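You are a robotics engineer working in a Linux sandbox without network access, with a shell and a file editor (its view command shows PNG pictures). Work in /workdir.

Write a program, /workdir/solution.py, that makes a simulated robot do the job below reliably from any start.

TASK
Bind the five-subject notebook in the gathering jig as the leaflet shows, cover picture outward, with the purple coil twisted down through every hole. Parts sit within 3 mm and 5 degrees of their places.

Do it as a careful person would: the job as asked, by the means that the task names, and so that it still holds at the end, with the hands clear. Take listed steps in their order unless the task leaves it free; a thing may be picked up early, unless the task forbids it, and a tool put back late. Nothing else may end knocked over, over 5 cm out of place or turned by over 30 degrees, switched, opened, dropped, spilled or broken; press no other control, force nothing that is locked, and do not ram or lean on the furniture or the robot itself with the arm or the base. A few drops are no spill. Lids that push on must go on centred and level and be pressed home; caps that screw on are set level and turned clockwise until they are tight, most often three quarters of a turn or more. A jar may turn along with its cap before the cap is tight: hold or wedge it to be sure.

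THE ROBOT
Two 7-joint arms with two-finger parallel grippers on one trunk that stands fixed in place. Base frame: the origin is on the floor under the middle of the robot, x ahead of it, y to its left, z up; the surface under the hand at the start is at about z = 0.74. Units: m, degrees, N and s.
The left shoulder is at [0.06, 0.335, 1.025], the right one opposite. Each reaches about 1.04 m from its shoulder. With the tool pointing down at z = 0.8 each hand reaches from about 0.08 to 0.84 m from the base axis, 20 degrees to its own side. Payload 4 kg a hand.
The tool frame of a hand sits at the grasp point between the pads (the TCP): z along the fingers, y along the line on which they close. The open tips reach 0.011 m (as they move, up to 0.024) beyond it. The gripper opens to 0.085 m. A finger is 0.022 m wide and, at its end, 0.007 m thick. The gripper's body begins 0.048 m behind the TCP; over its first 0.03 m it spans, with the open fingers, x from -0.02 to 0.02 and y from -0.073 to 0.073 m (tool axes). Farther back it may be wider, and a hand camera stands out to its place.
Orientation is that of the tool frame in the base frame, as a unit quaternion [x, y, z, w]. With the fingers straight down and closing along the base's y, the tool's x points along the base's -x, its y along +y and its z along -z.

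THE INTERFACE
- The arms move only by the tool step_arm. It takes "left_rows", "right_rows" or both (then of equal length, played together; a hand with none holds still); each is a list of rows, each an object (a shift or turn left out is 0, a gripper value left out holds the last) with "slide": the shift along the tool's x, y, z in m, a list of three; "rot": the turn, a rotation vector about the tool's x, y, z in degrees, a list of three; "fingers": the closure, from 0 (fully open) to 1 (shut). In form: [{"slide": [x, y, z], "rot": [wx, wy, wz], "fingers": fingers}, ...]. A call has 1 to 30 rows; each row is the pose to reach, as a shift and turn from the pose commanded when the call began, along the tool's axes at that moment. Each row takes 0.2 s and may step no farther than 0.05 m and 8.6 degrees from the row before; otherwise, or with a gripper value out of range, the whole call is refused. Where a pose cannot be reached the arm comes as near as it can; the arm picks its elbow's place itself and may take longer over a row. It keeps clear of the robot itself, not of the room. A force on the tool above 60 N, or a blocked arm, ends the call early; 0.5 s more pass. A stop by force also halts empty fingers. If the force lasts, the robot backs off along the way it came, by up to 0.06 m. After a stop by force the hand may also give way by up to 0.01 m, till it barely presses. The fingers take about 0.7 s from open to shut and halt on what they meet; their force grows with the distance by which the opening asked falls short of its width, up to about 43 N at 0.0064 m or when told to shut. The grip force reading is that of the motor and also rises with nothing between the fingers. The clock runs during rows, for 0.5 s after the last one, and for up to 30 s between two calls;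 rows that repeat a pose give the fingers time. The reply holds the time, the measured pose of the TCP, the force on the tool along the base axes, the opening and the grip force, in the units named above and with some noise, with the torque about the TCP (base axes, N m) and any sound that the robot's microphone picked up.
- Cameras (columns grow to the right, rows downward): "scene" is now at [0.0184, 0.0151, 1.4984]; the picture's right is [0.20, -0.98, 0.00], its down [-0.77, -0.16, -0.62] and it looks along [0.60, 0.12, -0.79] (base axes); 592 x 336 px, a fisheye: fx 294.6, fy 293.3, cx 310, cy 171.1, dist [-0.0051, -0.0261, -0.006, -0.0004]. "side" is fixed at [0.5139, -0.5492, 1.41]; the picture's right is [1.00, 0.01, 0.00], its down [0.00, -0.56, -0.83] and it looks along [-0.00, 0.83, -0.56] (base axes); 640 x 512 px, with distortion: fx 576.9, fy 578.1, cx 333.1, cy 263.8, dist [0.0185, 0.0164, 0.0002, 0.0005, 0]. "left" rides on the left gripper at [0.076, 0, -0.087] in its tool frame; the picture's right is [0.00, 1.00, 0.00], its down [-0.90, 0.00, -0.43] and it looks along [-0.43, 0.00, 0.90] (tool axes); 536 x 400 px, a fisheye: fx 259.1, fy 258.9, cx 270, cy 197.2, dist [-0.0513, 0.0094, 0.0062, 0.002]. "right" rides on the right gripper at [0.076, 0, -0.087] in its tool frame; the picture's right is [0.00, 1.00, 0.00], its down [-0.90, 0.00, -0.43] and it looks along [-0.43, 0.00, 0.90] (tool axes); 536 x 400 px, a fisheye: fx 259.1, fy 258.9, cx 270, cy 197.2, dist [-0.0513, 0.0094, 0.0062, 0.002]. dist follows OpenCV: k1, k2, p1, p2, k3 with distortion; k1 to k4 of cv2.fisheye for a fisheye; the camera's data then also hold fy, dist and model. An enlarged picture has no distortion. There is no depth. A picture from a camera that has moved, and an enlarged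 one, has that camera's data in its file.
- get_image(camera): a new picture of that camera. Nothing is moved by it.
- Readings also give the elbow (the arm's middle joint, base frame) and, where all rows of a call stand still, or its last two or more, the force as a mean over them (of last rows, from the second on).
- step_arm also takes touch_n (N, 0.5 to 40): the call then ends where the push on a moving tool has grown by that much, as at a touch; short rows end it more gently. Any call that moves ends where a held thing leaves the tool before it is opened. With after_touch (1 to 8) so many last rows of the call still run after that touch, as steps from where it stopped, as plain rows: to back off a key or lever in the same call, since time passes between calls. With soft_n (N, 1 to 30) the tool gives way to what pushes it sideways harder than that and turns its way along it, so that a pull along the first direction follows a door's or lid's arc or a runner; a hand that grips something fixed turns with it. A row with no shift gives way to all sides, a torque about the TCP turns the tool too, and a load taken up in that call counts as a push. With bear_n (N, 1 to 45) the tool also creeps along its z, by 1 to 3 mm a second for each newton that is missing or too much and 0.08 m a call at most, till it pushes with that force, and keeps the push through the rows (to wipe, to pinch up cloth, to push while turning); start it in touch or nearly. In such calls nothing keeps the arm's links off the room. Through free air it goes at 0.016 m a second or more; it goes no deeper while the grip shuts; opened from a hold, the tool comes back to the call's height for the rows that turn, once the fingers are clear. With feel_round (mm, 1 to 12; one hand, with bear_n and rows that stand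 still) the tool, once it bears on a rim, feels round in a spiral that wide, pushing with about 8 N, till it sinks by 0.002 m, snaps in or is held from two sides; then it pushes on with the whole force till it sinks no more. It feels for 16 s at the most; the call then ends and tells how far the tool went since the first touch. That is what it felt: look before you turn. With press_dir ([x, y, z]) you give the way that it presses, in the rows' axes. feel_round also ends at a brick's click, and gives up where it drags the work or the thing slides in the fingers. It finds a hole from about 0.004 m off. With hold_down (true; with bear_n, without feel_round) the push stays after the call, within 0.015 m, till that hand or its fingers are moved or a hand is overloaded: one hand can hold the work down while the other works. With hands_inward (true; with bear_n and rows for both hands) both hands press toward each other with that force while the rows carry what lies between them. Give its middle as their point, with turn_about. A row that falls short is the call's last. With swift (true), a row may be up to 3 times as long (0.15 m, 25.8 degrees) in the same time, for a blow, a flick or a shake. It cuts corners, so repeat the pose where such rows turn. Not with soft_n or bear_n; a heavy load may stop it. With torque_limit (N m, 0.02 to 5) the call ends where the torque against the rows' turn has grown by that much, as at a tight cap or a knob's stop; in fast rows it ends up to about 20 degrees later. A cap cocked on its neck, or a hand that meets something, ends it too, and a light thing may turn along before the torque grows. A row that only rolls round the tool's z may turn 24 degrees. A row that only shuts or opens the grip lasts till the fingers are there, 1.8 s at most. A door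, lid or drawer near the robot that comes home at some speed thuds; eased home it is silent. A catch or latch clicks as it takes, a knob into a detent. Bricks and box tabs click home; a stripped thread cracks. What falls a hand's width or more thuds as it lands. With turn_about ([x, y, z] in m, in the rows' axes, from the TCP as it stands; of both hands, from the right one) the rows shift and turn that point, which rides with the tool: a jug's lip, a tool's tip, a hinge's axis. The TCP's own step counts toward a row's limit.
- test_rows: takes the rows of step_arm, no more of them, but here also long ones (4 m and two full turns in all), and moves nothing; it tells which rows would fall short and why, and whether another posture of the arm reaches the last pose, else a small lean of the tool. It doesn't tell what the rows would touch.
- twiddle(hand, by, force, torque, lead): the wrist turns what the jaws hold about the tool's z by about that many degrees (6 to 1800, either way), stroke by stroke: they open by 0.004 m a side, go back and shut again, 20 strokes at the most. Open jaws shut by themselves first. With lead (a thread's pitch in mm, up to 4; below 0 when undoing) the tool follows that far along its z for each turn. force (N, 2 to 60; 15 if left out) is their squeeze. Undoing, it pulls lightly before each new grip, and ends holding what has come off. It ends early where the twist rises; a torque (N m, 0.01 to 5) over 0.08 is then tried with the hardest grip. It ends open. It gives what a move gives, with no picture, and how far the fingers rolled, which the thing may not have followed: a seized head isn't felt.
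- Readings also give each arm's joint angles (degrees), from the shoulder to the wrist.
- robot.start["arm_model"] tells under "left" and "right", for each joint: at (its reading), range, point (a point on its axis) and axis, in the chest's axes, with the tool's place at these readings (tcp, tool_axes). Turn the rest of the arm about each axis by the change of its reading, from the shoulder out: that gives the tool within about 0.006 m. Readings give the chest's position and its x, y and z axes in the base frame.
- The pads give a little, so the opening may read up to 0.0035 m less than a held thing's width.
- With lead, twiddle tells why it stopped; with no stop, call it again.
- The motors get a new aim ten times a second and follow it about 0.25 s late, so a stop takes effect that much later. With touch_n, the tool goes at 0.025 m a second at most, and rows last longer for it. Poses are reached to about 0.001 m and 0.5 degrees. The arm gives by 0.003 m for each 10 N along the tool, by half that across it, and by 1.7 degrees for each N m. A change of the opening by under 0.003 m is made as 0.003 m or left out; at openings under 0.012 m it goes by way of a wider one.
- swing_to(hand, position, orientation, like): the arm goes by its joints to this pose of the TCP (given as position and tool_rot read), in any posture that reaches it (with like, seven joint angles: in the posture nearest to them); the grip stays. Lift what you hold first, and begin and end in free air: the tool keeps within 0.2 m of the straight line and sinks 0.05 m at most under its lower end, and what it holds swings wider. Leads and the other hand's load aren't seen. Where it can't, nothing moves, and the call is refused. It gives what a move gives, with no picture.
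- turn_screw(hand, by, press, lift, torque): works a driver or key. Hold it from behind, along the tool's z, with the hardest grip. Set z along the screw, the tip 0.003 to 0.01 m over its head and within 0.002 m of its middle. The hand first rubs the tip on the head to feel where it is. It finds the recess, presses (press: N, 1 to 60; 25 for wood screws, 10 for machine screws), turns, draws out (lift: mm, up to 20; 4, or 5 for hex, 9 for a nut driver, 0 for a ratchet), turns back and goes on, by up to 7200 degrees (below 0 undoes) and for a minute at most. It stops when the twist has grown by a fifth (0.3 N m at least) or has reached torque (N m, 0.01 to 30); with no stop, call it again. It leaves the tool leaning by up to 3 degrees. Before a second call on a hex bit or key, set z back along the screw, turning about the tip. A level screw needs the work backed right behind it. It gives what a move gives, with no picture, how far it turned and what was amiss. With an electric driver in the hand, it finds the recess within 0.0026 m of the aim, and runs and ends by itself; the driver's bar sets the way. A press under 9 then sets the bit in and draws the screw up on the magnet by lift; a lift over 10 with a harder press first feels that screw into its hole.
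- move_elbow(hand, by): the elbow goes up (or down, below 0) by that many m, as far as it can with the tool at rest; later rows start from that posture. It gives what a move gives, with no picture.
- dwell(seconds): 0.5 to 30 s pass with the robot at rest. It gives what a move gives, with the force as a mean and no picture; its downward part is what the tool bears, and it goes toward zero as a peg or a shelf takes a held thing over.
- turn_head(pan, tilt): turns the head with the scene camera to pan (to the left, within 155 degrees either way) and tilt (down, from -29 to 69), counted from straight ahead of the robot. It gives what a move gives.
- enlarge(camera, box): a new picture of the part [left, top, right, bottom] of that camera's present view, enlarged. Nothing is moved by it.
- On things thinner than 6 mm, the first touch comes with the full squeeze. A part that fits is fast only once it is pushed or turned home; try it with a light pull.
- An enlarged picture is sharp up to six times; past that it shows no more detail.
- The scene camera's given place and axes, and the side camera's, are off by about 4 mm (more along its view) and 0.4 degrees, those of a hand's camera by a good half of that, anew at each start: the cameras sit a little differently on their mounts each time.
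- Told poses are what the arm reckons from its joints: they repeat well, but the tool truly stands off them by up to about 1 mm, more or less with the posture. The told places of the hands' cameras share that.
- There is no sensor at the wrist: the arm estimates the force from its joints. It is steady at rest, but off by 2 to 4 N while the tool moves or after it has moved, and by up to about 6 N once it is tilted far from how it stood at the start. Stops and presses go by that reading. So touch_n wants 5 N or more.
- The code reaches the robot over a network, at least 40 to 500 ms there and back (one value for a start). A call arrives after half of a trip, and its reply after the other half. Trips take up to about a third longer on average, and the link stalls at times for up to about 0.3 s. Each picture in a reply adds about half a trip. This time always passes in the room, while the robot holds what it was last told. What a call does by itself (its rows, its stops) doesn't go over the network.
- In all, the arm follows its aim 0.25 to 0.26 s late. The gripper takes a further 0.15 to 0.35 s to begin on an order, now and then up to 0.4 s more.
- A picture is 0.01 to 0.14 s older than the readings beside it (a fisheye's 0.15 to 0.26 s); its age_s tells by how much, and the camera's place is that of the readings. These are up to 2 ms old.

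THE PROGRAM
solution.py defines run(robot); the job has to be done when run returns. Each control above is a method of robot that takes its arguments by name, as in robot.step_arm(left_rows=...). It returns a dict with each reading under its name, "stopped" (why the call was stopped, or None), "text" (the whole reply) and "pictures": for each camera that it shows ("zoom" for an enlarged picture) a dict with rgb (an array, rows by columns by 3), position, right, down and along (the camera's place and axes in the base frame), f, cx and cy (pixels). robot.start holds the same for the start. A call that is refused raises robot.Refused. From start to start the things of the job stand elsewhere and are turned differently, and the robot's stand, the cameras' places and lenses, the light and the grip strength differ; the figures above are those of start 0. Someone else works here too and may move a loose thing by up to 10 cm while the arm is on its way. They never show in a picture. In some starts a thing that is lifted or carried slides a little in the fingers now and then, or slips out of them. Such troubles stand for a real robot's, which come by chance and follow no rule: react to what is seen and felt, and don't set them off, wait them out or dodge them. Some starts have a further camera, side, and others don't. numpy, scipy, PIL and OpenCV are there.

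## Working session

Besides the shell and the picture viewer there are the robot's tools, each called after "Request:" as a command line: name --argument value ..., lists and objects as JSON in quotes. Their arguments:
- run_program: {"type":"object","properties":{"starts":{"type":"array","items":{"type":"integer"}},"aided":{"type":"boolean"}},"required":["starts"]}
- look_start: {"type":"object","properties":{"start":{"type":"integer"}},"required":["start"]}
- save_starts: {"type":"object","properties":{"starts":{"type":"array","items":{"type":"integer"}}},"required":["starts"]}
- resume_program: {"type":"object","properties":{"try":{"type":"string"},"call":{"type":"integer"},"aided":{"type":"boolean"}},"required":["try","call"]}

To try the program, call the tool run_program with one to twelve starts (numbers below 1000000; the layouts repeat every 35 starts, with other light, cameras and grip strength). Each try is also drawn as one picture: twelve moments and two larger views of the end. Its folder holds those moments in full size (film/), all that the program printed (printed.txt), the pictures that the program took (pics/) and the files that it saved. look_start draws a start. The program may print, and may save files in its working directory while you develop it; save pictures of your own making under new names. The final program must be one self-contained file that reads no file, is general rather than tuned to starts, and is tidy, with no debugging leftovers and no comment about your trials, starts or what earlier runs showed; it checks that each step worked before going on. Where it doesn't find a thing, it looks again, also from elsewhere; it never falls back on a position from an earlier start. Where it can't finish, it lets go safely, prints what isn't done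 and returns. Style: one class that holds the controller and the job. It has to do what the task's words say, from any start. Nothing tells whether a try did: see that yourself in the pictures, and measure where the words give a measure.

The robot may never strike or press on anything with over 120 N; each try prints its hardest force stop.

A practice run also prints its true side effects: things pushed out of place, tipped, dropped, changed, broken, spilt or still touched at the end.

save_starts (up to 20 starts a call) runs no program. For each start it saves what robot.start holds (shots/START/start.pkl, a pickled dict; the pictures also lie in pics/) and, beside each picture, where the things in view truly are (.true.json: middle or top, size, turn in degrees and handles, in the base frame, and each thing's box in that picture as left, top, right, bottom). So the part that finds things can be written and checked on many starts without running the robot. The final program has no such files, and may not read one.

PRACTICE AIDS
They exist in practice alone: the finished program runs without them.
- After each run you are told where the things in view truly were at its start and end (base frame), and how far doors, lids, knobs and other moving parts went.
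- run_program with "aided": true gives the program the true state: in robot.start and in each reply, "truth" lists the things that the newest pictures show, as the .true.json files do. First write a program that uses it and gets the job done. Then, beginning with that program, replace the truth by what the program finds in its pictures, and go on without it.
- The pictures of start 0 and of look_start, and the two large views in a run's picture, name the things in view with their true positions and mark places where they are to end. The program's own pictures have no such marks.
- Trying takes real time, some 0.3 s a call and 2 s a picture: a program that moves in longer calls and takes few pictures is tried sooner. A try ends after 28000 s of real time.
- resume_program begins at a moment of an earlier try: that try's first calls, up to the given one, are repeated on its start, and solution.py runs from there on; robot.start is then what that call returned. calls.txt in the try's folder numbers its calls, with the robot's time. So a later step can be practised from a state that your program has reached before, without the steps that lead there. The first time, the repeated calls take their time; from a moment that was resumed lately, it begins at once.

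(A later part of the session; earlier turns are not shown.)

Request:
run_program --starts '[49,51,53,50,71,72,75,77,78,79,82,87]' --aided true

```text
start 49: the program ran to its end; ended at 1416 s after 786 calls; force stops 0; side effects: none; picture: runs/035_start49/film.png
truly, at the start (base frame, m): back board middle [0.58, -0.034, 0.829], turned -102.0 degrees; punched section middle [0.647, 0.452, 0.829], turned -68.0 degrees; punched section middle [0.701, -0.059, 0.829], turned -102.0 degrees; punched section middle [0.532, 0.406, 0.829], turned -68.0 degrees; punched section middle [0.519, -0.021, 0.829], turned -102.0 degrees; punched section middle [0.64, -0.046, 0.829], turned -102.0 degrees; front cover middle [0.59, 0.429, 0.829], turned -68.0 degrees; short binding coil middle [0.462, 0.377, 0.837], turned -68.0 degrees; collating rack middle [0.552, 0.414, 0.78], turned -68.0 degrees; sample board middle [0.463, -0.178, 0.755], turned -90.0 degrees; sample board middle [0.463, -0.26, 0.755], turned -90.0 degrees
truly, at the end (base frame, m): back board middle [0.57, 0.191, 0.843], turned -90.0 degrees; punched section middle [0.568, 0.19, 0.843], turned -90.0 degrees; punched section middle [0.566, 0.19, 0.844], turned -90.0 degrees; punched section middle [0.563, 0.19, 0.844], turned -90.0 degrees; punched section middle [0.561, 0.189, 0.845], turned -90.0 degrees; punched section middle [0.558, 0.189, 0.845], turned -90.0 degrees; front cover middle [0.556, 0.19, 0.845], turned -90.0 degrees; short binding coil middle [0.563, 0.247, 0.843], turned -90.0 degrees; sample board middle [0.463, -0.342, 0.755], turned -91.0 degrees; sample board middle [0.463, -0.26, 0.755], turned -90.0 degrees; back cover middle [0.433, -0.47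, 0.774], turned 180.0 degrees; cover rest middle [0.433, -0.47, 0.747], turned -90.0 degrees; sample board middle [0.463, -0.178, 0.755], turned -90.0 degrees; drying rack middle [0.541, -0.26, 0.747], turned -90.0 degrees; collating rack middle [0.55, 0.413, 0.78], turned -68.0 degrees
BACK -2773 234 -0.0008
BACK -3383 43 -0.0014
BACK -3747 36 -0.0016
BACK -3743 201 -0.0006
BACK -4850 259 -0.0023
BACK -4821 111 -0.0017
BACK -4827 190 -0.0020
BACK -5203 93 -0.0011
STOPPED sweep stopped in row 11 (left hand): the held thing left the tool; the commanded pose is now the measured one
STOPPED sweep stopped in row 5 (left hand): the held thing left the tool; the commanded pose is now the measured one
INSPECT -0.3 0.7 0.3 -0.0 0.95
T b(-1.1 2.1 -0.5|0 80) p(-3.0 1.1 -0.8|0 80) p(-5.2 1.1 -0.2|0 80) p(-8.1 1.1 -0.7|0 80) p(-10.3 0.1 -0.1|0 80) p(-13.2 0.1 -0.6|0 80) f(-15.2 1.1 -0.9|0 80) s(-8.0 58.1 -1.7|0 80)

start 51: the program ran to its end; ended at 2050 s after 1804 calls; force stops 0; side effects: none; picture: runs/035_start51/film.png
truly, at the start (base frame, m): back board middle [0.534, -0.007, 0.829], turned -87.0 degrees; punched section middle [0.689, 0.468, 0.829], turned -78.0 degrees; punched section middle [0.658, -0.001, 0.829], turned -87.0 degrees; punched section middle [0.568, 0.442, 0.829], turned -78.0 degrees; punched section middle [0.472, -0.009, 0.829], turned -87.0 degrees; punched section middle [0.596, -0.004, 0.829], turned -87.0 degrees; front cover middle [0.629, 0.455, 0.829], turned -78.0 degrees; short binding coil middle [0.494, 0.426, 0.837], turned -78.0 degrees; sample board middle [0.463, -0.128, 0.755], turned -90.0 degrees; collating rack middle [0.555, -0.006, 0.77], turned -87.0 degrees; sample board middle [0.463,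 -0.21, 0.755], turned -90.0 degrees; collating rack middle [0.589, 0.446, 0.78], turned -78.0 degrees; drying rack middle [0.541, -0.21, 0.747], turned -90.0 degrees; sample board middle [0.619, -0.128, 0.755], turned -91.0 degrees; sample board middle [0.463, -0.292, 0.755], turned -91.0 degrees
truly, at the end (base frame, m): back board middle [0.57, 0.241, 0.843], turned -90.0 degrees; punched section middle [0.568, 0.24, 0.843], turned -90.0 degrees; punched section middle [0.566, 0.24, 0.844], turned -90.0 degrees; punched section middle [0.563, 0.239, 0.844], turned -90.0 degrees; punched section middle [0.561, 0.24, 0.845], turned -90.0 degrees; punched section middle [0.559, 0.239, 0.845], turned -90.0 degrees; front cover middle [0.556, 0.239, 0.845], turned -90.0 degrees; short binding coil middle [0.649, 0.414, 0.767], turned 4.0 degrees; back cover middle [0.433, -0.42, 0.774], turned 180.0 degrees; cover rest middle [0.433, -0.42, 0.747], turned -90.0 degrees; sample board middle [0.463, -0.292, 0.755], turned -91.0 degrees; sample board middle [0.463, -0.21, 0.755], turned -90.0 degrees; sample board middle [0.463, -0.128, 0.755], turned -90.0 degrees; sample board middle [0.463, -0.548, 0.755], turned -90.0 degrees; drying rack middle [0.541, -0.21, 0.747], turned -90.0 degrees
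e
STOPPED sweep None
STOPPED sweep None
STOPPED sweep None
STOPPED sweep None
STOPPED sweep None
STOPPED sweep None
STOPPED sweep None
STOPPED sweep None
STOPPED sweep None
STOPPED sweep None
STOPPED sweep None
STOPPED sweep None
STOPPED sweep None
STOPPED sweep None
STOPPED sweep None
STOPPED sweep None
STOPPED sweep None
STOPPED sweep None
STOPPED sweep None
STOPPED sweep None
STOPPED sweep None
STOPPED sweep None
STOPPED sweep None
STOPPED sweep None
STOPPED sweep None
STOPPED sweep None
STOPPED sweep None
STOPPED sweep None
STOPPED sweep None
STOPPED sweep None
STOPPED sweep None
STOPPED sweep None
STOPPED sweep None
STOPPED sweep None
STOPPED sweep None
STOPPED sweep None
STOPPED sweep None
STOPPED sweep None
STOPPED sweep None
STOPPED sweep None
STOPPED sweep None
STOPPED sweep None
STOPPED sweep None
STOPPED sweep None
STOPPED sweep None
STOPPED sweep None
STOPPED sweep None
STOPPED sweep None
STOPPED sweep None
STOPPED sweep None
STOPPED sweep None
STOPPED sweep None
STOPPED sweep None
STOPPED sweep None
STOPPED sweep None
STOPPED sweep None
STOPPED sweep None
STOPPED sweep None
STOPPED sweep None
STOPPED sweep None
STOPPED sweep None
STOPPED sweep None
STOPPED sweep None
STOPPED sweep None
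STOPPED sweep None
STOPPED sweep None
STOPPED sweep None
STOPPED sweep None
STOPPED sweep None
STOPPED sweep None
STOPPED sweep None
STOPPED sweep None
STOPPED sweep None
BACK -1382 0 0.0047
STOPPED sweep None
STOPPED sweep None
STOPPED sweep None
STOPPED sweep None
STOPPED sweep None
STOPPED sweep None
STOPPED sweep None
STOPPED sweep None
STOPPED sweep None
STOPPED sweep None
STOPPED sweep None
STOPPED sweep None
STOPPED sweep None
STOPPED sweep None
BACK -1414 0 0.0047
STOPPED sweep None
STOPPED sweep None
STOPPED sweep None
BACK -1474 0 0.0046
BACK -1595 57 0.0043
BACK -2029 0 0.0046
BACK -2089 0 0.0046
BACK -2329 0 0.0049
BACK -2329 0 0.0047
BACK -2329 0 0.0049
STOPPED sweep stopped in row 10 (right hand): the held thing left the tool; the commanded pose is now the measured one
BACK -2329 0 0.0046
STOPPED sweep stopped in row 12 (right hand): the held thing left the tool; the commanded pose is now the measured one
STOPPED sweep stopped in row 8 (left hand): the held thing left the tool; the commanded pose is now the measured one
SETBACK the coil is not seen on the spine 2028.3
T b(-4.4 0.1 1.0|0 83) p(-6.3 0.1 0.6|0 83) p(-9.3 0.1 0.1|0 83) p(-11.3 0.1 -0.2|0 83) p(-13.2 0.1 -0.6|0 83) p(-16.4 0.1 -0.1|0 83) f(-17.3 0.1 -0.3|0 83) s(-1.8 58.1 95.9|-11 105)

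start 53: the program ran to its end; ended at 1761 s after 974 calls; force stops 0; side effects: none; picture: runs/035_start53/film.png
truly, at the start (base frame, m): back board middle [0.656, -0.047, 0.829], turned -80.0 degrees; punched section middle [0.715, 0.402, 0.829], turned -81.0 degrees; punched section middle [0.778, -0.027, 0.829], turned -80.0 degrees; punched section middle [0.593, 0.382, 0.829], turned -81.0 degrees; punched section middle [0.594, -0.058, 0.829], turned -80.0 degrees; punched section middle [0.717, -0.037, 0.829], turned -80.0 degrees; front cover middle [0.654, 0.392, 0.829], turned -81.0 degrees; short binding coil middle [0.518, 0.37, 0.837], turned -81.0 degrees; sample board middle [0.563, -0.228, 0.755], turned -90.0 degrees; sample board middle [0.563, -0.31, 0.755], turned -90.0 degrees; collating rack middle [0.677, -0.044, 0.77], turned -80.0 degrees; drying rack middle [0.641, -0.31, 0.747], turned -90.0 degrees; sample board middle [0.563, -0.392, 0.755], turned -91.0 degrees; sample board middle [0.719, -0.228, 0.755], turned -91.0 degrees; collating rack middle [0.614, 0.385, 0.78], turned -81.0 degrees
truly, at the end (base frame, m): back board middle [0.67, 0.14, 0.843], turned -90.0 degrees; punched section middle [0.668, 0.139, 0.843], turned -90.0 degrees; punched section middle [0.666, 0.139, 0.844], turned -90.0 degrees; punched section middle [0.663, 0.139, 0.844], turned -90.0 degrees; punched section middle [0.661, 0.139, 0.845], turned -90.0 degrees; punched section middle [0.658, 0.139, 0.845], turned -90.0 degrees; front cover middle [0.656, 0.14, 0.846], turned -89.0 degrees; short binding coil middle [0.662, 0.196, 0.844], turned -89.0 degrees; sample board middle [0.563, -0.31, 0.755], turned -90.0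 degrees; sample board middle [0.563, -0.392, 0.755], turned -91.0 degrees
BACK -1237 0 0.0046
BACK -2675 57 0.0053
BACK -2674 36 0.0045
BACK -2677 54 0.0045
BACK -2651 28 0.0017
BACK -2764 0 0.0046
BACK -3027 75 0.0046
BACK -3065 21 0.0049
BACK -3037 28 0.0044
BACK -3745 68 0.0018
BACK -3847 0 0.0045
BACK -4113 36 0.0045
BACK -4105 57 0.0042
BACK -4093 72 0.0023
BACK -4113 39 0.0027
BACK -4119 50 0.0033
BACK -4827 61 0.0027
BACK -4858 28 0.0034
BACK -4924 54 0.0024
BACK -5198 28 0.0021
BACK -5207 46 0.0027
BACK -5530 54 0.0025
BACK -5554 28 0.0021
INSPECT 16.2 0.8 0.3 2.5 0.88
INSPECT 2.2 1.2 0.1 2.0 0.95
T b(-1.1 1.1 -0.5|0 80) p(-3.0 0.1 -0.8|0 80) p(-5.2 0.1 -0.2|0 80) p(-8.1 0.1 -0.7|0 80) p(-10.3 0.1 -0.1|0 80) p(-13.2 0.1 -0.6|0 80) f(-15.4 1.1 0.0|1 80) s(-9.1 57.1 -0.9|1 80)

start 50: the program ran to its end; ended at 867 s after 444 calls; force stops 0; side effects: none; picture: runs/035_start50/film.png
truly, at the start (base frame, m): back board middle [0.565, -0.031, 0.829], turned -71.0 degrees; punched section middle [0.667, 0.408, 0.829], turned -75.0 degrees; punched section middle [0.681, 0.01, 0.829], turned -71.0 degrees; punched section middle [0.547, 0.377, 0.829], turned -75.0 degrees; punched section middle [0.506, -0.052, 0.829], turned -71.0 degrees; punched section middle [0.623, -0.011, 0.829], turned -71.0 degrees; front cover middle [0.608, 0.392, 0.829], turned -75.0 degrees; short binding coil middle [0.474, 0.357, 0.837], turned -76.0 degrees; sample board middle [0.463, -0.178, 0.755], turned -90.0 degrees; collating rack middle [0.585, -0.024, 0.77], turned -71.0 degrees; sample board middle [0.463, -0.26, 0.755], turned -90.0 degrees; sample board middle [0.619, -0.178, 0.755], turned -91.0 degrees; collating rack middle [0.568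, 0.382, 0.78], turned -75.0 degrees; drying rack middle [0.541, -0.26, 0.747], turned -90.0 degrees; sample board middle [0.619, -0.26, 0.755], turned -89.0 degrees; sample board middle [0.463, -0.342, 0.755], turned -91.0 degrees
truly, at the end (base frame, m): back board middle [0.57, 0.189, 0.843], turned -90.0 degrees; punched section middle [0.568, 0.189, 0.843], turned -90.0 degrees; punched section middle [0.566, 0.189, 0.844], turned -90.0 degrees; punched section middle [0.563, 0.189, 0.844], turned -90.0 degrees; punched section middle [0.561, 0.189, 0.845], turned -90.0 degrees; punched section middle [0.558, 0.189, 0.845], turned -90.0 degrees; front cover middle [0.556, 0.19, 0.845], turned -90.0 degrees; short binding coil middle [0.56, 0.367, 0.767], turned 14.0 degrees; sample board middle [0.463, -0.342, 0.755], turned -91.0 degrees; sample board middle [0.463, -0.26, 0.755], turned -90.0 degrees; back cover middle [0.433, -0.47, 0.774], turned 180.0 degrees; cover rest middle [0.433, -0.47, 0.747], turned -90.0 degrees; sample board middle [0.463, -0.178, 0.755], turned -90.0 degrees; drying rack middle [0.541, -0.26, 0.747], turned -90.0 degrees
BACK -961 0 0.0045
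BACK -1245 75 0.0047
SETBACK the left hand has no room to turn the coil 842.6
T b(-1.1 0.1 -0.5|0 80) p(-3.0 0.1 -0.8|0 80) p(-5.2 0.1 -0.2|0 80) p(-8.1 0.1 -0.7|0 80) p(-10.3 0.1 -0.1|0 80) p(-12.2 0.1 -0.4|0 80) f(-15.2 1.1 -0.9|0 80) s(5.4 68.1 118.4|264 84)

start 71: the program ran to its end; ended at 614 s after 348 calls; force stops 0; side effects: none; picture: runs/035_start71/film.png
truly, at the start (base frame, m): back board middle [0.597, 0.011, 0.829], turned -106.0 degrees; punched section middle [0.722, 0.453, 0.829], turned -59.0 degrees; punched section middle [0.716, -0.023, 0.829], turned -106.0 degrees; punched section middle [0.616, 0.39, 0.829], turned -59.0 degrees; punched section middle [0.537, 0.028, 0.829], turned -106.0 degrees; punched section middle [0.656, -0.006, 0.829], turned -106.0 degrees; front cover middle [0.669, 0.422, 0.829], turned -59.0 degrees; short binding coil middle [0.551, 0.351, 0.837], turned -59.0 degrees; collating rack middle [0.634, 0.401, 0.78], turned -59.0 degrees; sample board middle [0.563, -0.178, 0.755], turned -90.0 degrees; sample board middle [0.563, -0.26, 0.755], turned -90.0 degrees; collating rack middle [0.617, 0.005, 0.77], turned -106.0 degrees; sample board middle [0.563, -0.342, 0.755], turned -91.0 degrees; drying rack middle [0.641, -0.26, 0.747], turned -90.0 degrees
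truly, at the end (base frame, m): back board middle [0.671, 0.2, 0.847], turned -89.0 degrees; punched section middle [0.668, 0.191, 0.843], turned -90.0 degrees; punched section middle [0.666, 0.189, 0.844], turned -90.0 degrees; punched section middle [0.663, 0.189, 0.844], turned -90.0 degrees; punched section middle [0.661, 0.19, 0.845], turned -90.0 degrees; punched section middle [0.659, 0.189, 0.845], turned -90.0 degrees; front cover middle [0.656, 0.19, 0.845], turned -90.0 degrees; short binding coil middle [0.75, 0.284, 0.873], turned -96.0 degrees; back cover middle [0.533, -0.47, 0.774], turned 180.0 degrees; sample board middle [0.563, -0.342, 0.755], turned -91.0 degrees; sample board middle [0.563, -0.26, 0.755], turned -90.0 degrees; cover rest middle [0.533, -0.47, 0.747], turned -90.0 degrees
BACK -59 0 0.0049
BACK 171 291 0.0044
BACK 168 248 0.0000
BACK 172 43 0.0020
STOPPED sweep stopped in row 8 (left hand): the held thing left the tool; the commanded pose is now the measured one
BACK 216 43 -0.0006
BACK 126 0 0.0046
STOPPED sweep None
STOPPED sweep None
STOPPED sweep None
STOPPED sweep None
STOPPED sweep None
STOPPED sweep None
STOPPED sweep None
STOPPED sweep None
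STOPPED sweep None
STOPPED sweep None
STOPPED sweep None
STOPPED sweep None
STOPPED sweep None
STOPPED sweep None
SETBACK the left hand has no room to turn the coil 594.4
T b(-4.2 9.1 -0.0|0 83) p(-6.2 0.1 -0.4|0 83) p(-9.1 0.1 -0.9|0 83) p(-11.3 0.1 -0.2|0 83) p(-13.2 1.1 -0.6|0 83) p(-15.4 1.1 0.0|0 83) f(-17.3 0.1 -0.3|0 83) s(-1.8 64.1 147.6|123 91)

start 72: the program ran to its end; ended at 1199 s after 629 calls; force stops 0; side effects: none; picture: runs/035_start72/film.png
truly, at the start (base frame, m): back board middle [0.661, -0.08, 0.829], turned -105.0 degrees; punched section middle [0.713, 0.353, 0.829], turned -96.0 degrees; punched section middle [0.78, -0.111, 0.829], turned -105.0 degrees; punched section middle [0.59, 0.366, 0.829], turned -96.0 degrees; punched section middle [0.6, -0.064, 0.829], turned -105.0 degrees; punched section middle [0.72, -0.095, 0.829], turned -105.0 degrees; front cover middle [0.651, 0.359, 0.829], turned -96.0 degrees; short binding coil middle [0.514, 0.374, 0.837], turned -96.0 degrees; sample board middle [0.563, -0.228, 0.755], turned -90.0 degrees; sample board middle [0.563, -0.31, 0.755], turned -90.0 degrees; sample board middle [0.563, -0.392, 0.755], turned -91.0 degrees; drying rack middle [0.641, -0.31, 0.747], turned -90.0 degrees; collating rack middle [0.611, 0.364, 0.78], turned -96.0 degrees; collating rack middle [0.681, -0.085, 0.77], turned -105.0 degrees; sample board middle [0.719, -0.228, 0.755], turned -91.0 degrees
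truly, at the end (base frame, m): back board middle [0.67, 0.14, 0.843], turned -90.0 degrees; punched section middle [0.668, 0.14, 0.843], turned -90.0 degrees; punched section middle [0.665, 0.14, 0.844], turned -90.0 degrees; punched section middle [0.663, 0.14, 0.844], turned -90.0 degrees; punched section middle [0.661, 0.141, 0.845], turned -90.0 degrees; punched section middle [0.658, 0.141, 0.845], turned -90.0 degrees; front cover middle [0.656, 0.141, 0.845], turned -90.0 degrees; short binding coil middle [0.683, 0.197, 0.929], turned -62.0 degrees; sample board middle [0.563, -0.31, 0.755], turned -90.0 degrees; sample board middle [0.563, -0.392, 0.755], turned -91.0 degrees
AGAIN tamp
AGAIN tamp
BACK -1799 0 0.0046
BACK -2639 0 0.0050
BACK -2639 0 0.0054
BACK -2660 39 0.0058
STOPPED sweep stopped in row 12 (left hand): the held thing left the tool; the commanded pose is now the measured one
STOPPED sweep stopped in row 9 (left hand): the held thing left the tool; the commanded pose is now the measured one
BACK -2604 0 0.0046
BACK -2626 0 0.0051
BACK -2515 0 0.0050
BACK -2620 0 0.0051
BACK -2520 0 0.0047
BACK -2629 0 0.0054
BACK -2517 0 0.0052
BACK -2630 0 0.0055
SETBACK the coil's tip does not go through hole 9 1179.7
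T b(-2.1 1.1 -0.7|-1 79) p(-4.2 1.1 -0.0|-1 79) p(-6.2 1.1 -0.4|-1 79) p(-8.1 1.1 -0.7|-1 79) p(-10.3 2.1 -0.1|-1 79) p(-13.2 2.1 -0.6|-1 79) f(-15.5 5.1 1.0|-1 80) s(-2.0 59.1 85.7|15 79)

start 75: the program ran to its end; ended at 1163 s after 580 calls; force stops 0; side effects: none; picture: runs/035_start75/film.png
truly, at the start (base frame, m): back board middle [0.567, 0.05, 0.829], turned -74.0 degrees; punched section middle [0.714, 0.475, 0.829], turned -82.0 degrees; punched section middle [0.686, 0.084, 0.829], turned -74.0 degrees; punched section middle [0.591, 0.456, 0.829], turned -82.0 degrees; punched section middle [0.507, 0.033, 0.829], turned -74.0 degrees; punched section middle [0.626, 0.067, 0.829], turned -74.0 degrees; front cover middle [0.653, 0.466, 0.829], turned -82.0 degrees; short binding coil middle [0.516, 0.445, 0.837], turned -82.0 degrees; sample board middle [0.513, -0.128, 0.755], turned -90.0 degrees; sample board middle [0.513, -0.21, 0.755], turned -90.0 degrees; collating rack middle [0.587, 0.056, 0.77], turned -74.0 degrees
truly, at the end (base frame, m): back board middle [0.62, 0.242, 0.843], turned -91.0 degrees; punched section middle [0.618, 0.241, 0.843], turned -91.0 degrees; punched section middle [0.615, 0.241, 0.844], turned -91.0 degrees; punched section middle [0.613, 0.242, 0.844], turned -91.0 degrees; punched section middle [0.61, 0.242, 0.845], turned -91.0 degrees; punched section middle [0.608, 0.244, 0.845], turned -91.0 degrees; front cover middle [0.606, 0.243, 0.846], turned -91.0 degrees; short binding coil middle [0.633, 0.3, 0.932], turned 28.0 degrees; back cover middle [0.483, -0.42, 0.774], turned 180.0 degrees; cover rest middle [0.483, -0.42, 0.747], turned -90.0 degrees; sample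 board middle [0.513, -0.292, 0.755], turned -91.0 degrees; sample board middle [0.513, -0.21, 0.755], turned -90.0 degrees; sample board middle [0.513, -0.128, 0.755], turned -90.0 degrees
BACK -2678 28 0.0040
BACK -2677 43 0.0054
BACK -2665 68 0.0049
BACK -2674 39 0.0040
BACK -2680 54 0.0037
STOPPED sweep stopped in row 12 (left hand): the held thing left the tool; the commanded pose is now the measured one
BACK -2679 39 0.0041
BACK -2678 61 0.0052
BACK -2673 39 0.0040
BACK -2673 0 0.0051
BACK -2440 43 0.0023
STOPPED sweep stopped in row 12 (left hand): the held thing left the tool; the commanded pose is now the measured one
BACK -2439 39 0.0040
SETBACK the coil's tip does not go through hole 8 1137.5
T b(-1.1 3.1 -0.5|-1 80) p(-3.0 2.1 -0.8|-1 80) p(-6.2 2.1 -0.4|-1 80) p(-8.1 3.1 -0.7|-1 80) p(-10.3 3.1 -0.1|-1 80) p(-13.2 5.1 -0.6|-1 80) f(-15.5 8.1 1.0|0 80) s(-3.5 64.1 88.4|110 92)

start 77: the program ran to its end; ended at 1464 s after 838 calls; force stops 0; side effects: none; picture: runs/035_start77/film.png
truly, at the start (base frame, m): back board middle [0.483, -0.037, 0.829], turned -89.0 degrees; punched section middle [0.69, 0.301, 0.829], turned -102.0 degrees; punched section middle [0.607, -0.035, 0.829], turned -89.0 degrees; punched section middle [0.569, 0.327, 0.829], turned -102.0 degrees; punched section middle [0.421, -0.037, 0.829], turned -89.0 degrees; punched section middle [0.545, -0.036, 0.829], turned -89.0 degrees; front cover middle [0.63, 0.314, 0.829], turned -102.0 degrees; short binding coil middle [0.494, 0.342, 0.837], turned -102.0 degrees; sample board middle [0.463, -0.228, 0.755], turned -90.0 degrees; collating rack middle [0.504, -0.036, 0.77], turned -89.0 degrees; sample board middle [0.463, -0.31, 0.755],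 turned -90.0 degrees; sample board middle [0.619, -0.228, 0.755], turned -91.0 degrees; drying rack middle [0.541, -0.31, 0.747], turned -90.0 degrees; sample board middle [0.463, -0.392, 0.755], turned -91.0 degrees; sample board middle [0.619, -0.31, 0.755], turned -89.0 degrees; collating rack middle [0.59, 0.322, 0.78], turned -102.0 degrees
truly, at the end (base frame, m): back board middle [0.57, 0.14, 0.843], turned -90.0 degrees; punched section middle [0.567, 0.139, 0.843], turned -90.0 degrees; punched section middle [0.565, 0.139, 0.844], turned -90.0 degrees; punched section middle [0.563, 0.14, 0.844], turned -90.0 degrees; punched section middle [0.56, 0.139, 0.845], turned -90.0 degrees; punched section middle [0.558, 0.14, 0.845], turned -90.0 degrees; front cover middle [0.556, 0.141, 0.846], turned -90.0 degrees; short binding coil middle [0.565, 0.197, 0.843], turned -90.0 degrees; sample board middle [0.463, -0.31, 0.755], turned -90.0 degrees; sample board middle [0.463, -0.392, 0.755], turned -91.0 degrees; sample board middle [0.463, -0.228, 0.755], turned -90.0 degrees; back cover middle [0.433, -0.52, 0.774], turned 180.0 degrees; cover rest middle [0.433, -0.52, 0.747], turned -90.0 degrees; drying rack middle [0.541, -0.31, 0.747], turned -90.0 degrees
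BACK -2678 28 0.0040
INSPECT 6.7 1.0 0.3 2.5 0.8
INSPECT -1.3 0.8 0.3 2.7 0.8
INSPECT -0.8 1.0 0.1 2.5 0.8
INSPECT 1.7 0.8 0.2 2.9 0.8
INSPECT -2.8 1.0 0.5 2.9 0.83
INSPECT -3.8 1.0 0.2 2.9 0.8
SETBACK the coil and the cover do not sit quite in their places 1437.5
T b(-2.1 1.1 -0.7|0 79) p(-4.0 0.1 -1.0|0 79) p(-6.2 0.1 -0.4|0 79) p(-8.1 1.1 -0.7|0 79) p(-11.3 0.1 -0.2|0 79) p(-13.2 1.1 -0.6|0 79) f(-15.4 2.1 0.0|0 79) s(-5.0 57.1 -1.2|-4 79)

start 78: the program ran to its end; ended at 1658 s after 806 calls; force stops 0; side effects: none; picture: runs/035_start78/film.png
truly, at the start (base frame, m): back board middle [0.552, -0.036, 0.829], turned -87.0 degrees; punched section middle [0.747, 0.337, 0.829], turned -81.0 degrees; punched section middle [0.676, -0.029, 0.829], turned -87.0 degrees; punched section middle [0.624, 0.318, 0.829], turned -81.0 degrees; punched section middle [0.49, -0.04, 0.829], turned -87.0 degrees; punched section middle [0.614, -0.032, 0.829], turned -87.0 degrees; front cover middle [0.686, 0.328, 0.829], turned -81.0 degrees; short binding coil middle [0.549, 0.307, 0.837], turned -82.0 degrees; sample board middle [0.513, -0.228, 0.755], turned -90.0 degrees; sample board middle [0.513, -0.31, 0.755], turned -90.0 degrees; drying rack middle [0.591, -0.31, 0.747], turned -90.0 degrees; sample board middle [0.669, -0.228, 0.755], turned -91.0 degrees; collating rack middle [0.573, -0.035, 0.77], turned -87.0 degrees; collating rack middle [0.645, 0.321, 0.78], turned -81.0 degrees; sample board middle [0.669, -0.31, 0.755], turned -89.0 degrees; sample board middle [0.513, -0.392, 0.755], turned -91.0 degrees
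truly, at the end (base frame, m): back board middle [0.62, 0.14, 0.843], turned -90.0 degrees; punched section middle [0.618, 0.139, 0.843], turned -90.0 degrees; punched section middle [0.616, 0.139, 0.844], turned -90.0 degrees; punched section middle [0.613, 0.139, 0.844], turned -90.0 degrees; punched section middle [0.611, 0.139, 0.845], turned -90.0 degrees; punched section middle [0.608, 0.139, 0.845], turned -90.0 degrees; front cover middle [0.606, 0.14, 0.846], turned -89.0 degrees; short binding coil middle [0.614, 0.196, 0.844], turned -90.0 degrees; sample board middle [0.513, -0.31, 0.755], turned -90.0 degrees; sample board middle [0.513, -0.392, 0.755], turned -91.0 degrees; sample board middle [0.513, -0.228, 0.755], turned -90.0 degrees; back cover middle [0.483, -0.52, 0.774], turned 180.0 degrees; cover rest middle [0.483, -0.52, 0.747], turned -90.0 degrees
LOST green
BACK -3020 39 0.0030
INSPECT 0.2 1.3 0.7 2.2 0.92
INSPECT -4.8 1.6 0.4 1.2 0.91
INSPECT -0.3 1.2 0.3 1.6 0.86
T b(-1.1 1.1 -0.5|0 80) p(-3.0 0.1 -0.8|0 80) p(-5.2 0.1 -0.2|0 80) p(-8.1 0.1 -0.7|0 80) p(-10.3 0.1 -0.1|0 80) p(-13.2 0.1 -0.6|0 80) f(-15.4 1.1 0.0|1 80) s(-7.2 57.1 -0.5|0 80)

start 79: the program ran to its end; ended at 724 s after 354 calls; force stops 0; side effects: none; picture: runs/035_start79/film.png
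truly, at the start (base frame, m): back board middle [0.571, 0.011, 0.829], turned -81.0 degrees; punched section middle [0.665, 0.439, 0.829], turned -105.0 degrees; punched section middle [0.693, 0.03, 0.829], turned -81.0 degrees; punched section middle [0.546, 0.472, 0.829], turned -105.0 degrees; punched section middle [0.509, 0.002, 0.829], turned -81.0 degrees; punched section middle [0.632, 0.021, 0.829], turned -81.0 degrees; front cover middle [0.606, 0.456, 0.829], turned -105.0 degrees; short binding coil middle [0.472, 0.491, 0.837], turned -105.0 degrees; collating rack middle [0.566, 0.466, 0.78], turned -105.0 degrees; sample board middle [0.463, -0.128, 0.755], turned -90.0 degrees; sample board middle [0.463, -0.21, 0.755], turned -90.0 degrees; collating rack middle [0.592, 0.014, 0.77], turned -81.0 degrees; drying rack middle [0.541, -0.21, 0.747], turned -90.0 degrees; sample board middle [0.619, -0.128, 0.755], turned -91.0 degrees
truly, at the end (base frame, m): back board middle [0.57, 0.239, 0.843], turned -90.0 degrees; punched section middle [0.568, 0.239, 0.843], turned -90.0 degrees; punched section middle [0.566, 0.239, 0.844], turned -90.0 degrees; punched section middle [0.563, 0.239, 0.844], turned -90.0 degrees; punched section middle [0.561, 0.239, 0.845], turned -90.0 degrees; punched section middle [0.559, 0.239, 0.845], turned -90.0 degrees; front cover middle [0.556, 0.24, 0.845], turned -90.0 degrees; short binding coil middle [0.662, 0.353, 0.755], turned 97.0 degrees; back cover middle [0.433, -0.42, 0.774], turned 180.0 degrees; cover rest middle [0.433, -0.42, 0.747], turned -90.0 degrees; sample board middle [0.463, -0.292, 0.755], turned -91.0 degrees; sample board middle [0.463, -0.21, 0.755], turned -90.0 degrees; sample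 board middle [0.463, -0.128, 0.755], turned -90.0 degrees; sample board middle [0.463, -0.548, 0.755], turned -90.0 degrees; drying rack middle [0.541, -0.21, 0.747], turned -90.0 degrees
BACK 177 237 -0.0002
BACK -575 -39 0.0048
SETBACK the coil is not seen on the spine 704.9
T b(-4.2 0.1 -0.0|0 83) p(-6.2 0.1 -0.4|0 83) p(-9.1 0.1 -0.9|0 83) p(-11.3 0.1 -0.2|0 83) p(-13.2 0.1 -0.6|0 83) p(-15.4 0.1 0.0|0 83) f(-17.3 1.1 -0.3|0 83) s(-1.2 65.1 104.1|-65 110)

start 82: the program ran to its end; ended at 971 s after 501 calls; force stops 0; side effects: none; picture: runs/035_start82/film.png
truly, at the start (base frame, m): back board middle [0.599, -0.074, 0.829], turned -106.0 degrees; punched section middle [0.76, 0.318, 0.829], turned -105.0 degrees; punched section middle [0.718, -0.108, 0.829], turned -106.0 degrees; punched section middle [0.641, 0.351, 0.829], turned -105.0 degrees; punched section middle [0.539, -0.057, 0.829], turned -106.0 degrees; punched section middle [0.659, -0.091, 0.829], turned -106.0 degrees; front cover middle [0.701, 0.335, 0.829], turned -105.0 degrees; short binding coil middle [0.568, 0.371, 0.837], turned -105.0 degrees; sample board middle [0.563, -0.228, 0.755], turned -90.0 degrees; collating rack middle [0.619, -0.08, 0.77], turned -106.0 degrees; sample board middle [0.563, -0.31, 0.755], turned -90.0 degrees; collating rack middle [0.661, 0.346, 0.78], turned -105.0 degrees; drying rack middle [0.641, -0.31, 0.747], turned -90.0 degrees
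truly, at the end (base frame, m): back board middle [0.67, 0.139, 0.843], turned -90.0 degrees; punched section middle [0.668, 0.139, 0.843], turned -90.0 degrees; punched section middle [0.666, 0.139, 0.844], turned -90.0 degrees; punched section middle [0.663, 0.139, 0.844], turned -90.0 degrees; punched section middle [0.661, 0.139, 0.845], turned -90.0 degrees; punched section middle [0.658, 0.139, 0.845], turned -90.0 degrees; front cover middle [0.656, 0.14, 0.845], turned -90.0 degrees; short binding coil middle [0.795, 0.195, 0.755], turned 89.0 degrees; sample board middle [0.563, -0.31, 0.755], turned -90.0 degrees; sample board middle [0.563, -0.392, 0.755], turned -91.0 degrees
DRAWN 0.0212
BACK -527 -3 0.0049
BACK -855 39 0.0024
BACK -861 54 0.0010
BACK -896 75 0.0035
BACK -521 61 0.0026
BACK -1594 86 0.0030
BACK -1599 115 0.0040
SETBACK the left hand has no room to turn the coil 945.1
T b(-3.2 0.1 0.2|0 82) p(-5.2 0.1 -0.2|0 82) p(-8.1 0.1 -0.7|0 82) p(-10.3 0.1 -0.1|0 82) p(-12.2 0.1 -0.4|0 82) p(-15.2 0.1 -0.9|0 82) f(-17.3 1.1 -0.3|0 82) s(1.9 64.1 103.6|194 98)

start 87: the program ran to its end; ended at 1156 s after 635 calls; force stops 0; side effects: none; picture: runs/035_start87/film.png
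truly, at the start (base frame, m): back board middle [0.595, 0.027, 0.829], turned -101.0 degrees; punched section middle [0.712, 0.404, 0.829], turned -100.0 degrees; punched section middle [0.716, 0.003, 0.829], turned -101.0 degrees; punched section middle [0.59, 0.425, 0.829], turned -100.0 degrees; punched section middle [0.533, 0.038, 0.829], turned -101.0 degrees; punched section middle [0.655, 0.015, 0.829], turned -101.0 degrees; front cover middle [0.652, 0.415, 0.829], turned -100.0 degrees; short binding coil middle [0.516, 0.439, 0.837], turned -100.0 degrees; sample board middle [0.563, -0.178, 0.755], turned -90.0 degrees; sample board middle [0.563, -0.26, 0.755], turned -90.0 degrees; collating rack middle [0.615, 0.023, 0.77], turned -101.0 degrees; sample board middle [0.563, -0.342, 0.755], turned -91.0 degrees; drying rack middle [0.641, -0.26, 0.747], turned -90.0 degrees; sample board middle [0.719, -0.178, 0.755], turned -91.0 degrees; sample board middle [0.719, -0.26, 0.755], turned -89.0 degrees
truly, at the end (base frame, m): back board middle [0.67, 0.189, 0.843], turned -90.0 degrees; punched section middle [0.667, 0.189, 0.844], turned -89.0 degrees; punched section middle [0.665, 0.189, 0.844], turned -89.0 degrees; punched section middle [0.662, 0.189, 0.844], turned -89.0 degrees; punched section middle [0.66, 0.189, 0.845], turned -89.0 degrees; punched section middle [0.658, 0.189, 0.845], turned -89.0 degrees; front cover middle [0.655, 0.19, 0.846], turned -89.0 degrees; short binding coil middle [0.784, 0.313, 0.755], turned 122.0 degrees; back cover middle [0.533, -0.47, 0.774], turned 180.0 degrees; sample board middle [0.563, -0.342, 0.755], turned -91.0 degrees; sample board middle [0.563, -0.26, 0.755], turned -90.0 degrees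; cover rest middle [0.533, -0.47, 0.747], turned -90.0 degrees
AGAIN tamp
AGAIN tamp
BACK -149 10 0.0049
BACK -149 0 0.0050
BACK -251 25 0.0005
BACK -434 0 0.0062
BACK -503 79 0.0055
BACK -598 -61 0.0045
BACK -617 -68 0.0048
BACK -191 43 0.0005
BACK -1163 0 0.0048
BACK -1245 165 0.0045
BACK -1679 0 0.0054
STOPPED sweep None
BACK -1793 0 0.0048
BACK -1793 0 0.0058
BACK -1793 0 0.0049
STOPPED sweep None
STOPPED sweep None
STOPPED sweep None
STOPPED sweep None
STOPPED sweep None
STOPPED sweep None
STOPPED sweep None
STOPPED sweep None
STOPPED sweep None
STOPPED sweep None
STOPPED sweep None
STOPPED sweep None
STOPPED sweep None
STOPPED sweep None
STOPPED sweep None
STOPPED sweep None
STOPPED sweep None
STOPPED sweep None
STOPPED sweep None
STOPPED sweep None
STOPPED sweep None
STOPPED sweep None
STOPPED sweep None
STOPPED sweep None
STOPPED sweep None
STOPPED sweep None
STOPPED sweep None
STOPPED sweep None
STOPPED sweep None
STOPPED sweep None
STOPPED sweep None
STOPPED sweep None
STOPPED sweep None
STOPPED sweep None
STOPPED sweep None
STOPPED sweep None
STOPPED sweep None
STOPPED sweep None
STOPPED sweep None
STOPPED sweep None
STOPPED sweep None
STOPPED sweep None
STOPPED sweep None
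STOPPED sweep None
STOPPED sweep None
STOPPED sweep None
STOPPED sweep None
STOPPED sweep None
STOPPED sweep None
BACK -2087 0 0.0046
STOPPED sweep None
SETBACK the left hand has no room to turn the coil 1136.3
T b(-4.4 0.1 1.0|0 83) p(-6.2 0.1 -0.4|0 83) p(-9.1 0.1 -0.9|0 83) p(-11.3 0.1 -0.2|0 83) p(-13.2 0.1 -0.6|0 83) p(-16.4 0.1 -0.1|0 83) f(-17.3 1.1 -0.3|0 83) s(3.2 59.1 90.6|220 94)
```

```bash
cd /workdir && ls src tools && wc -l src/*.py && cat src/55_coil.py
```

```text
src:
10_head.py
20_vision.py
30_robot.py
40_survey.py
50_gather.py
55_coil.py
60_thread.py
70_run.py
dev.py
x1.py
x10.py
x11.py
x12.py
x2.py
x3.py
x4.py
x5.py
x6.py
x7.py
x8.py
x9.py
y1.py
y2.py
y3.py
y4.py
y5.py
z1.py

tools:
c.py
exp1.py
fit.py
g1.py
g2.py
g3.py
g4.py
geo.py
h1.py
h2.py
h3.py
h4.py
h5.py
jigfit.npy
jigs.npy
k1.py
k2.py
k3.py
k4.py
kin.py
lib.py
m1.py
m2.py
m3.py
m4.py
m5.py
ml6.npy
mont.py
run1.py
t1.py
t10.py
t2.py
t3.py
t4.py
t5.py
t6.py
t7.py
t8.py
t9.py
xlib.py
   234 src/10_head.py
   223 src/20_vision.py
   331 src/30_robot.py
   141 src/40_survey.py
   250 src/50_gather.py
   118 src/55_coil.py
   166 src/60_thread.py
    35 src/70_run.py
    74 src/dev.py
    18 src/x1.py
    18 src/x10.py
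    38 src/x11.py
    13 src/x12.py
    26 src/x2.py
    28 src/x3.py
    12 src/x4.py
    26 src/x5.py
    10 src/x6.py
    24 src/x7.py
    12 src/x8.py
    22 src/x9.py
     9 src/y1.py
    15 src/y2.py
    10 src/y3.py
    23 src/y4.py
    23 src/y5.py
     6 src/z1.py
  1905 total

    # ------------------------------------------------------------ bringing the coil

    def find_coil(self, hand=None):
        """Measures how the coil stands on its peg, with the scene camera and that of a hand."""
        for _ in range(3):
            foot = self.racks["left"] @ PEG
            shots = self.views(moved(foot, box(-0.03, 0.03, -0.03, 0.03, 0, 0.18)), hand)
            guesses = [body(COIL, foot @ shift(0, y / 1000) @ turn(x, lean), (2, 2, 0.5, 2, 2, 15))
                       for x, y, lean in itertools.product((-2, 0, 2), (-3, 3), (-4, -2, 0, 2))]
            coil = best_fit(shots, guesses)[0]
            print(' coil',hand,mm(inv(foot)@coil['pose']),np.round(sorted(g['support'] for g in guesses)[::-3],2)); self.note(shots,[coil]); self.log.append(dict(coil=shots,foot=foot,pose=coil['pose'])) #dev
            if coil["support"] > (0.3 if hand else 0.55):
                self.coil = coil["pose"]
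                return
            self.search_rack("left", (), self.racks["left"][:3, 3])
        raise Setback("the coil is not on its peg")

    def coil_way(self, azimuth, tilt):
        """The left tool's poses from before the coil, with it up off the peg, to above the spine."""
        grasp = coil_grasp(COIL_LENGTH - 0.028, azimuth, tilt)
        places = [self.coil, self.coil @ shift(z=0.1)] + [
            self.spine @ shift(*offset) @ track(0) for offset in ((-0.01, 0.05, 0.025), (0, 0, 0.012))]
        return [self.coil @ grasp @ shift(z=-0.08)] + [place @ grasp for place in places]

    def take_coil(self):
        """Lifts the coil off its peg and holds it above the spine; tells whether that worked."""
        self.find_coil()
        for reach, tilt, azimuth in itertools.product((0.705, 0.725), (30, 40, 20),
                                                      (-190, -130, -160, -220)):
            way = self.coil_way(azimuth, tilt)
            down = [self.spine @ track(phase) @ coil_grasp(COIL_LENGTH - 0.028, azimuth, tilt)
                    for phase in np.linspace(0, -250 - azimuth, 5)]
            joints = self.plan("left", way + down, 0.05, ("coil", "stack"), reach=reach)
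            if joints is not None and joints[3] < np.radians(130):
                break
        else:
            raise Setback("the coil is out of reach")
        print('take coil',tilt,azimuth,np.degrees(joints).round()) #dev
        self.travel("left", joints)
        self.grip("left", 0.055)
        before, earlier = self.aim["left"], self.coil
        self.find_coil("left")
        if apart(earlier, self.coil)[0] > 0.01:
            return False
        _, gripped, lifted, beside, above = self.coil_way(azimuth, tilt)
        if self.move("left", gripped, step=0.008, touch_n=8):
            self.grip("left", COIL_GRIP)
            show(self,'left','coil') #dev
            if (self.opening("left") > COIL_GRIP + 0.001 and self.move("left", lifted, step=0.01)
                    and self.move("left", beside, above, step=0.02)):
                self.coil, self.azimuth, self.phase, self.lean = None, azimuth, 0, shift(z=0.012)
                return True
        print('LOST coil',self.reading['stopped']); show(self,'left'); self.truth(); self.note([self.zoom('scene',box(.4,.8,-.15,.52,.74,.9)),self.look('left')],[]) #dev
        self.grip("left", 0.055)
        self.move("left", self.aim["left"] @ shift(z=-0.06))
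        return False

    def hold_pose(self):
        """The right tool's pose with its fingers round the coil, just above the stack."""
        return self.seen @ coil_grasp(0.172, -125, 82, -1) @ shift(z=-0.003)

    def anchor(self, form, place, corner):
        """Fixes the spine for the right camera by a thing at a known place beside it. The outline
        tells the way to a corner of it better than how far that is, so several depths are tried."""
        shot, screens = self.look("right"), [self.stack_body(), self.jig_body()]
        thing = body(joined((form, place)), self.seen, (2, 2, 2, 0.4, 0.4, 0.4))
        fit([dict(shot)], [thing], (4, 3, 2), screens)
        sight = shot["eye"][:3, 3] - moved(thing["pose"] @ place, corner)
        sight /= np.linalg.norm(sight)
        guesses = [body(thing, shift(*sight * depth) @ thing["pose"], (1, 1, 1, 0.4, 0.4, 0.4))
                   for depth in np.linspace(-0.012, 0.012, 17)]
        thing = best_fit([shot], guesses, screens, (1.2, 1.2, 0.8, 0.6))[0]
        print('anchor',mm(inv(self.seen)@thing['pose']),'%.2f'%thing['support']); self.note([shot],[thing]) #dev
        if thing["support"] > 0.6:
            self.seen = thing["pose"]

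    def anchor_on_cover(self):
        self.anchor(SHEETS["cover"], COVER_PLACE @ shift(y=0.0004), (0, WIDTH / 2, HEIGHT))

    def anchor_on_jig(self):
        self.anchor(JIG, inv(POCKET @ SPINE), (0, 0.025, 0.08))

    def stack_body(self):
        return body(sheet_shape(STACK - 0.0025), self.seen @ inv(SPINE))

    def jig_body(self):
        return body(JIG, self.seen @ inv(POCKET @ SPINE))

    def start_coil(self):
        """Sets the coil on the spine with its tip just behind the top hole, and the right hand
        round it."""
        self.spine, self.seen = (self.jigs[hand] @ POCKET @ SPINE for hand in HANDS)
        ready = shift(0, -0.03, 0.06) @ self.hold_pose() @ shift(z=-0.12)
        way = [self.hold_pose() @ shift(z=-0.05), self.hold_pose()] + self.stop_way()
        postures = [joints for joints in self.postures("right", ready) if self.play("right", joints, way)]
        if not postures:
            raise Setback("the right hand cannot reach the spine")
        self.park("left")
        self.travel("right", min(postures, key=lambda joints: abs(joints[6]) + 0.3 * abs(joints[2])))
        print('right',self.reading['right_joint angles']) #dev
        self.move("right", way[0], opening=0.055)
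        self.anchor_on_cover()
        if not any(self.take_coil() for _ in range(5)):
            raise Setback("the coil could not be taken")
        self.gauge(wide=True)
        lifted = self.lean @ track(self.phase)
        self.phase = (self.phase + 35) % 360 - 35
        self.lean = lifted @ inv(track(self.phase))
        self.sweep(0, shift(z=0.012))
        self.move("right", self.hold_pose(), step=0.015)
        self.steadying = True
        self.anchor_on_cover()
        self.move("right", self.hold_pose(), opening=0.036)
        self.gauge(wide=True)
        self.sweep(0, shift(z=0.005))
        self.sweep(0, np.eye(4))
        self.stroke = (-130, -250)
```

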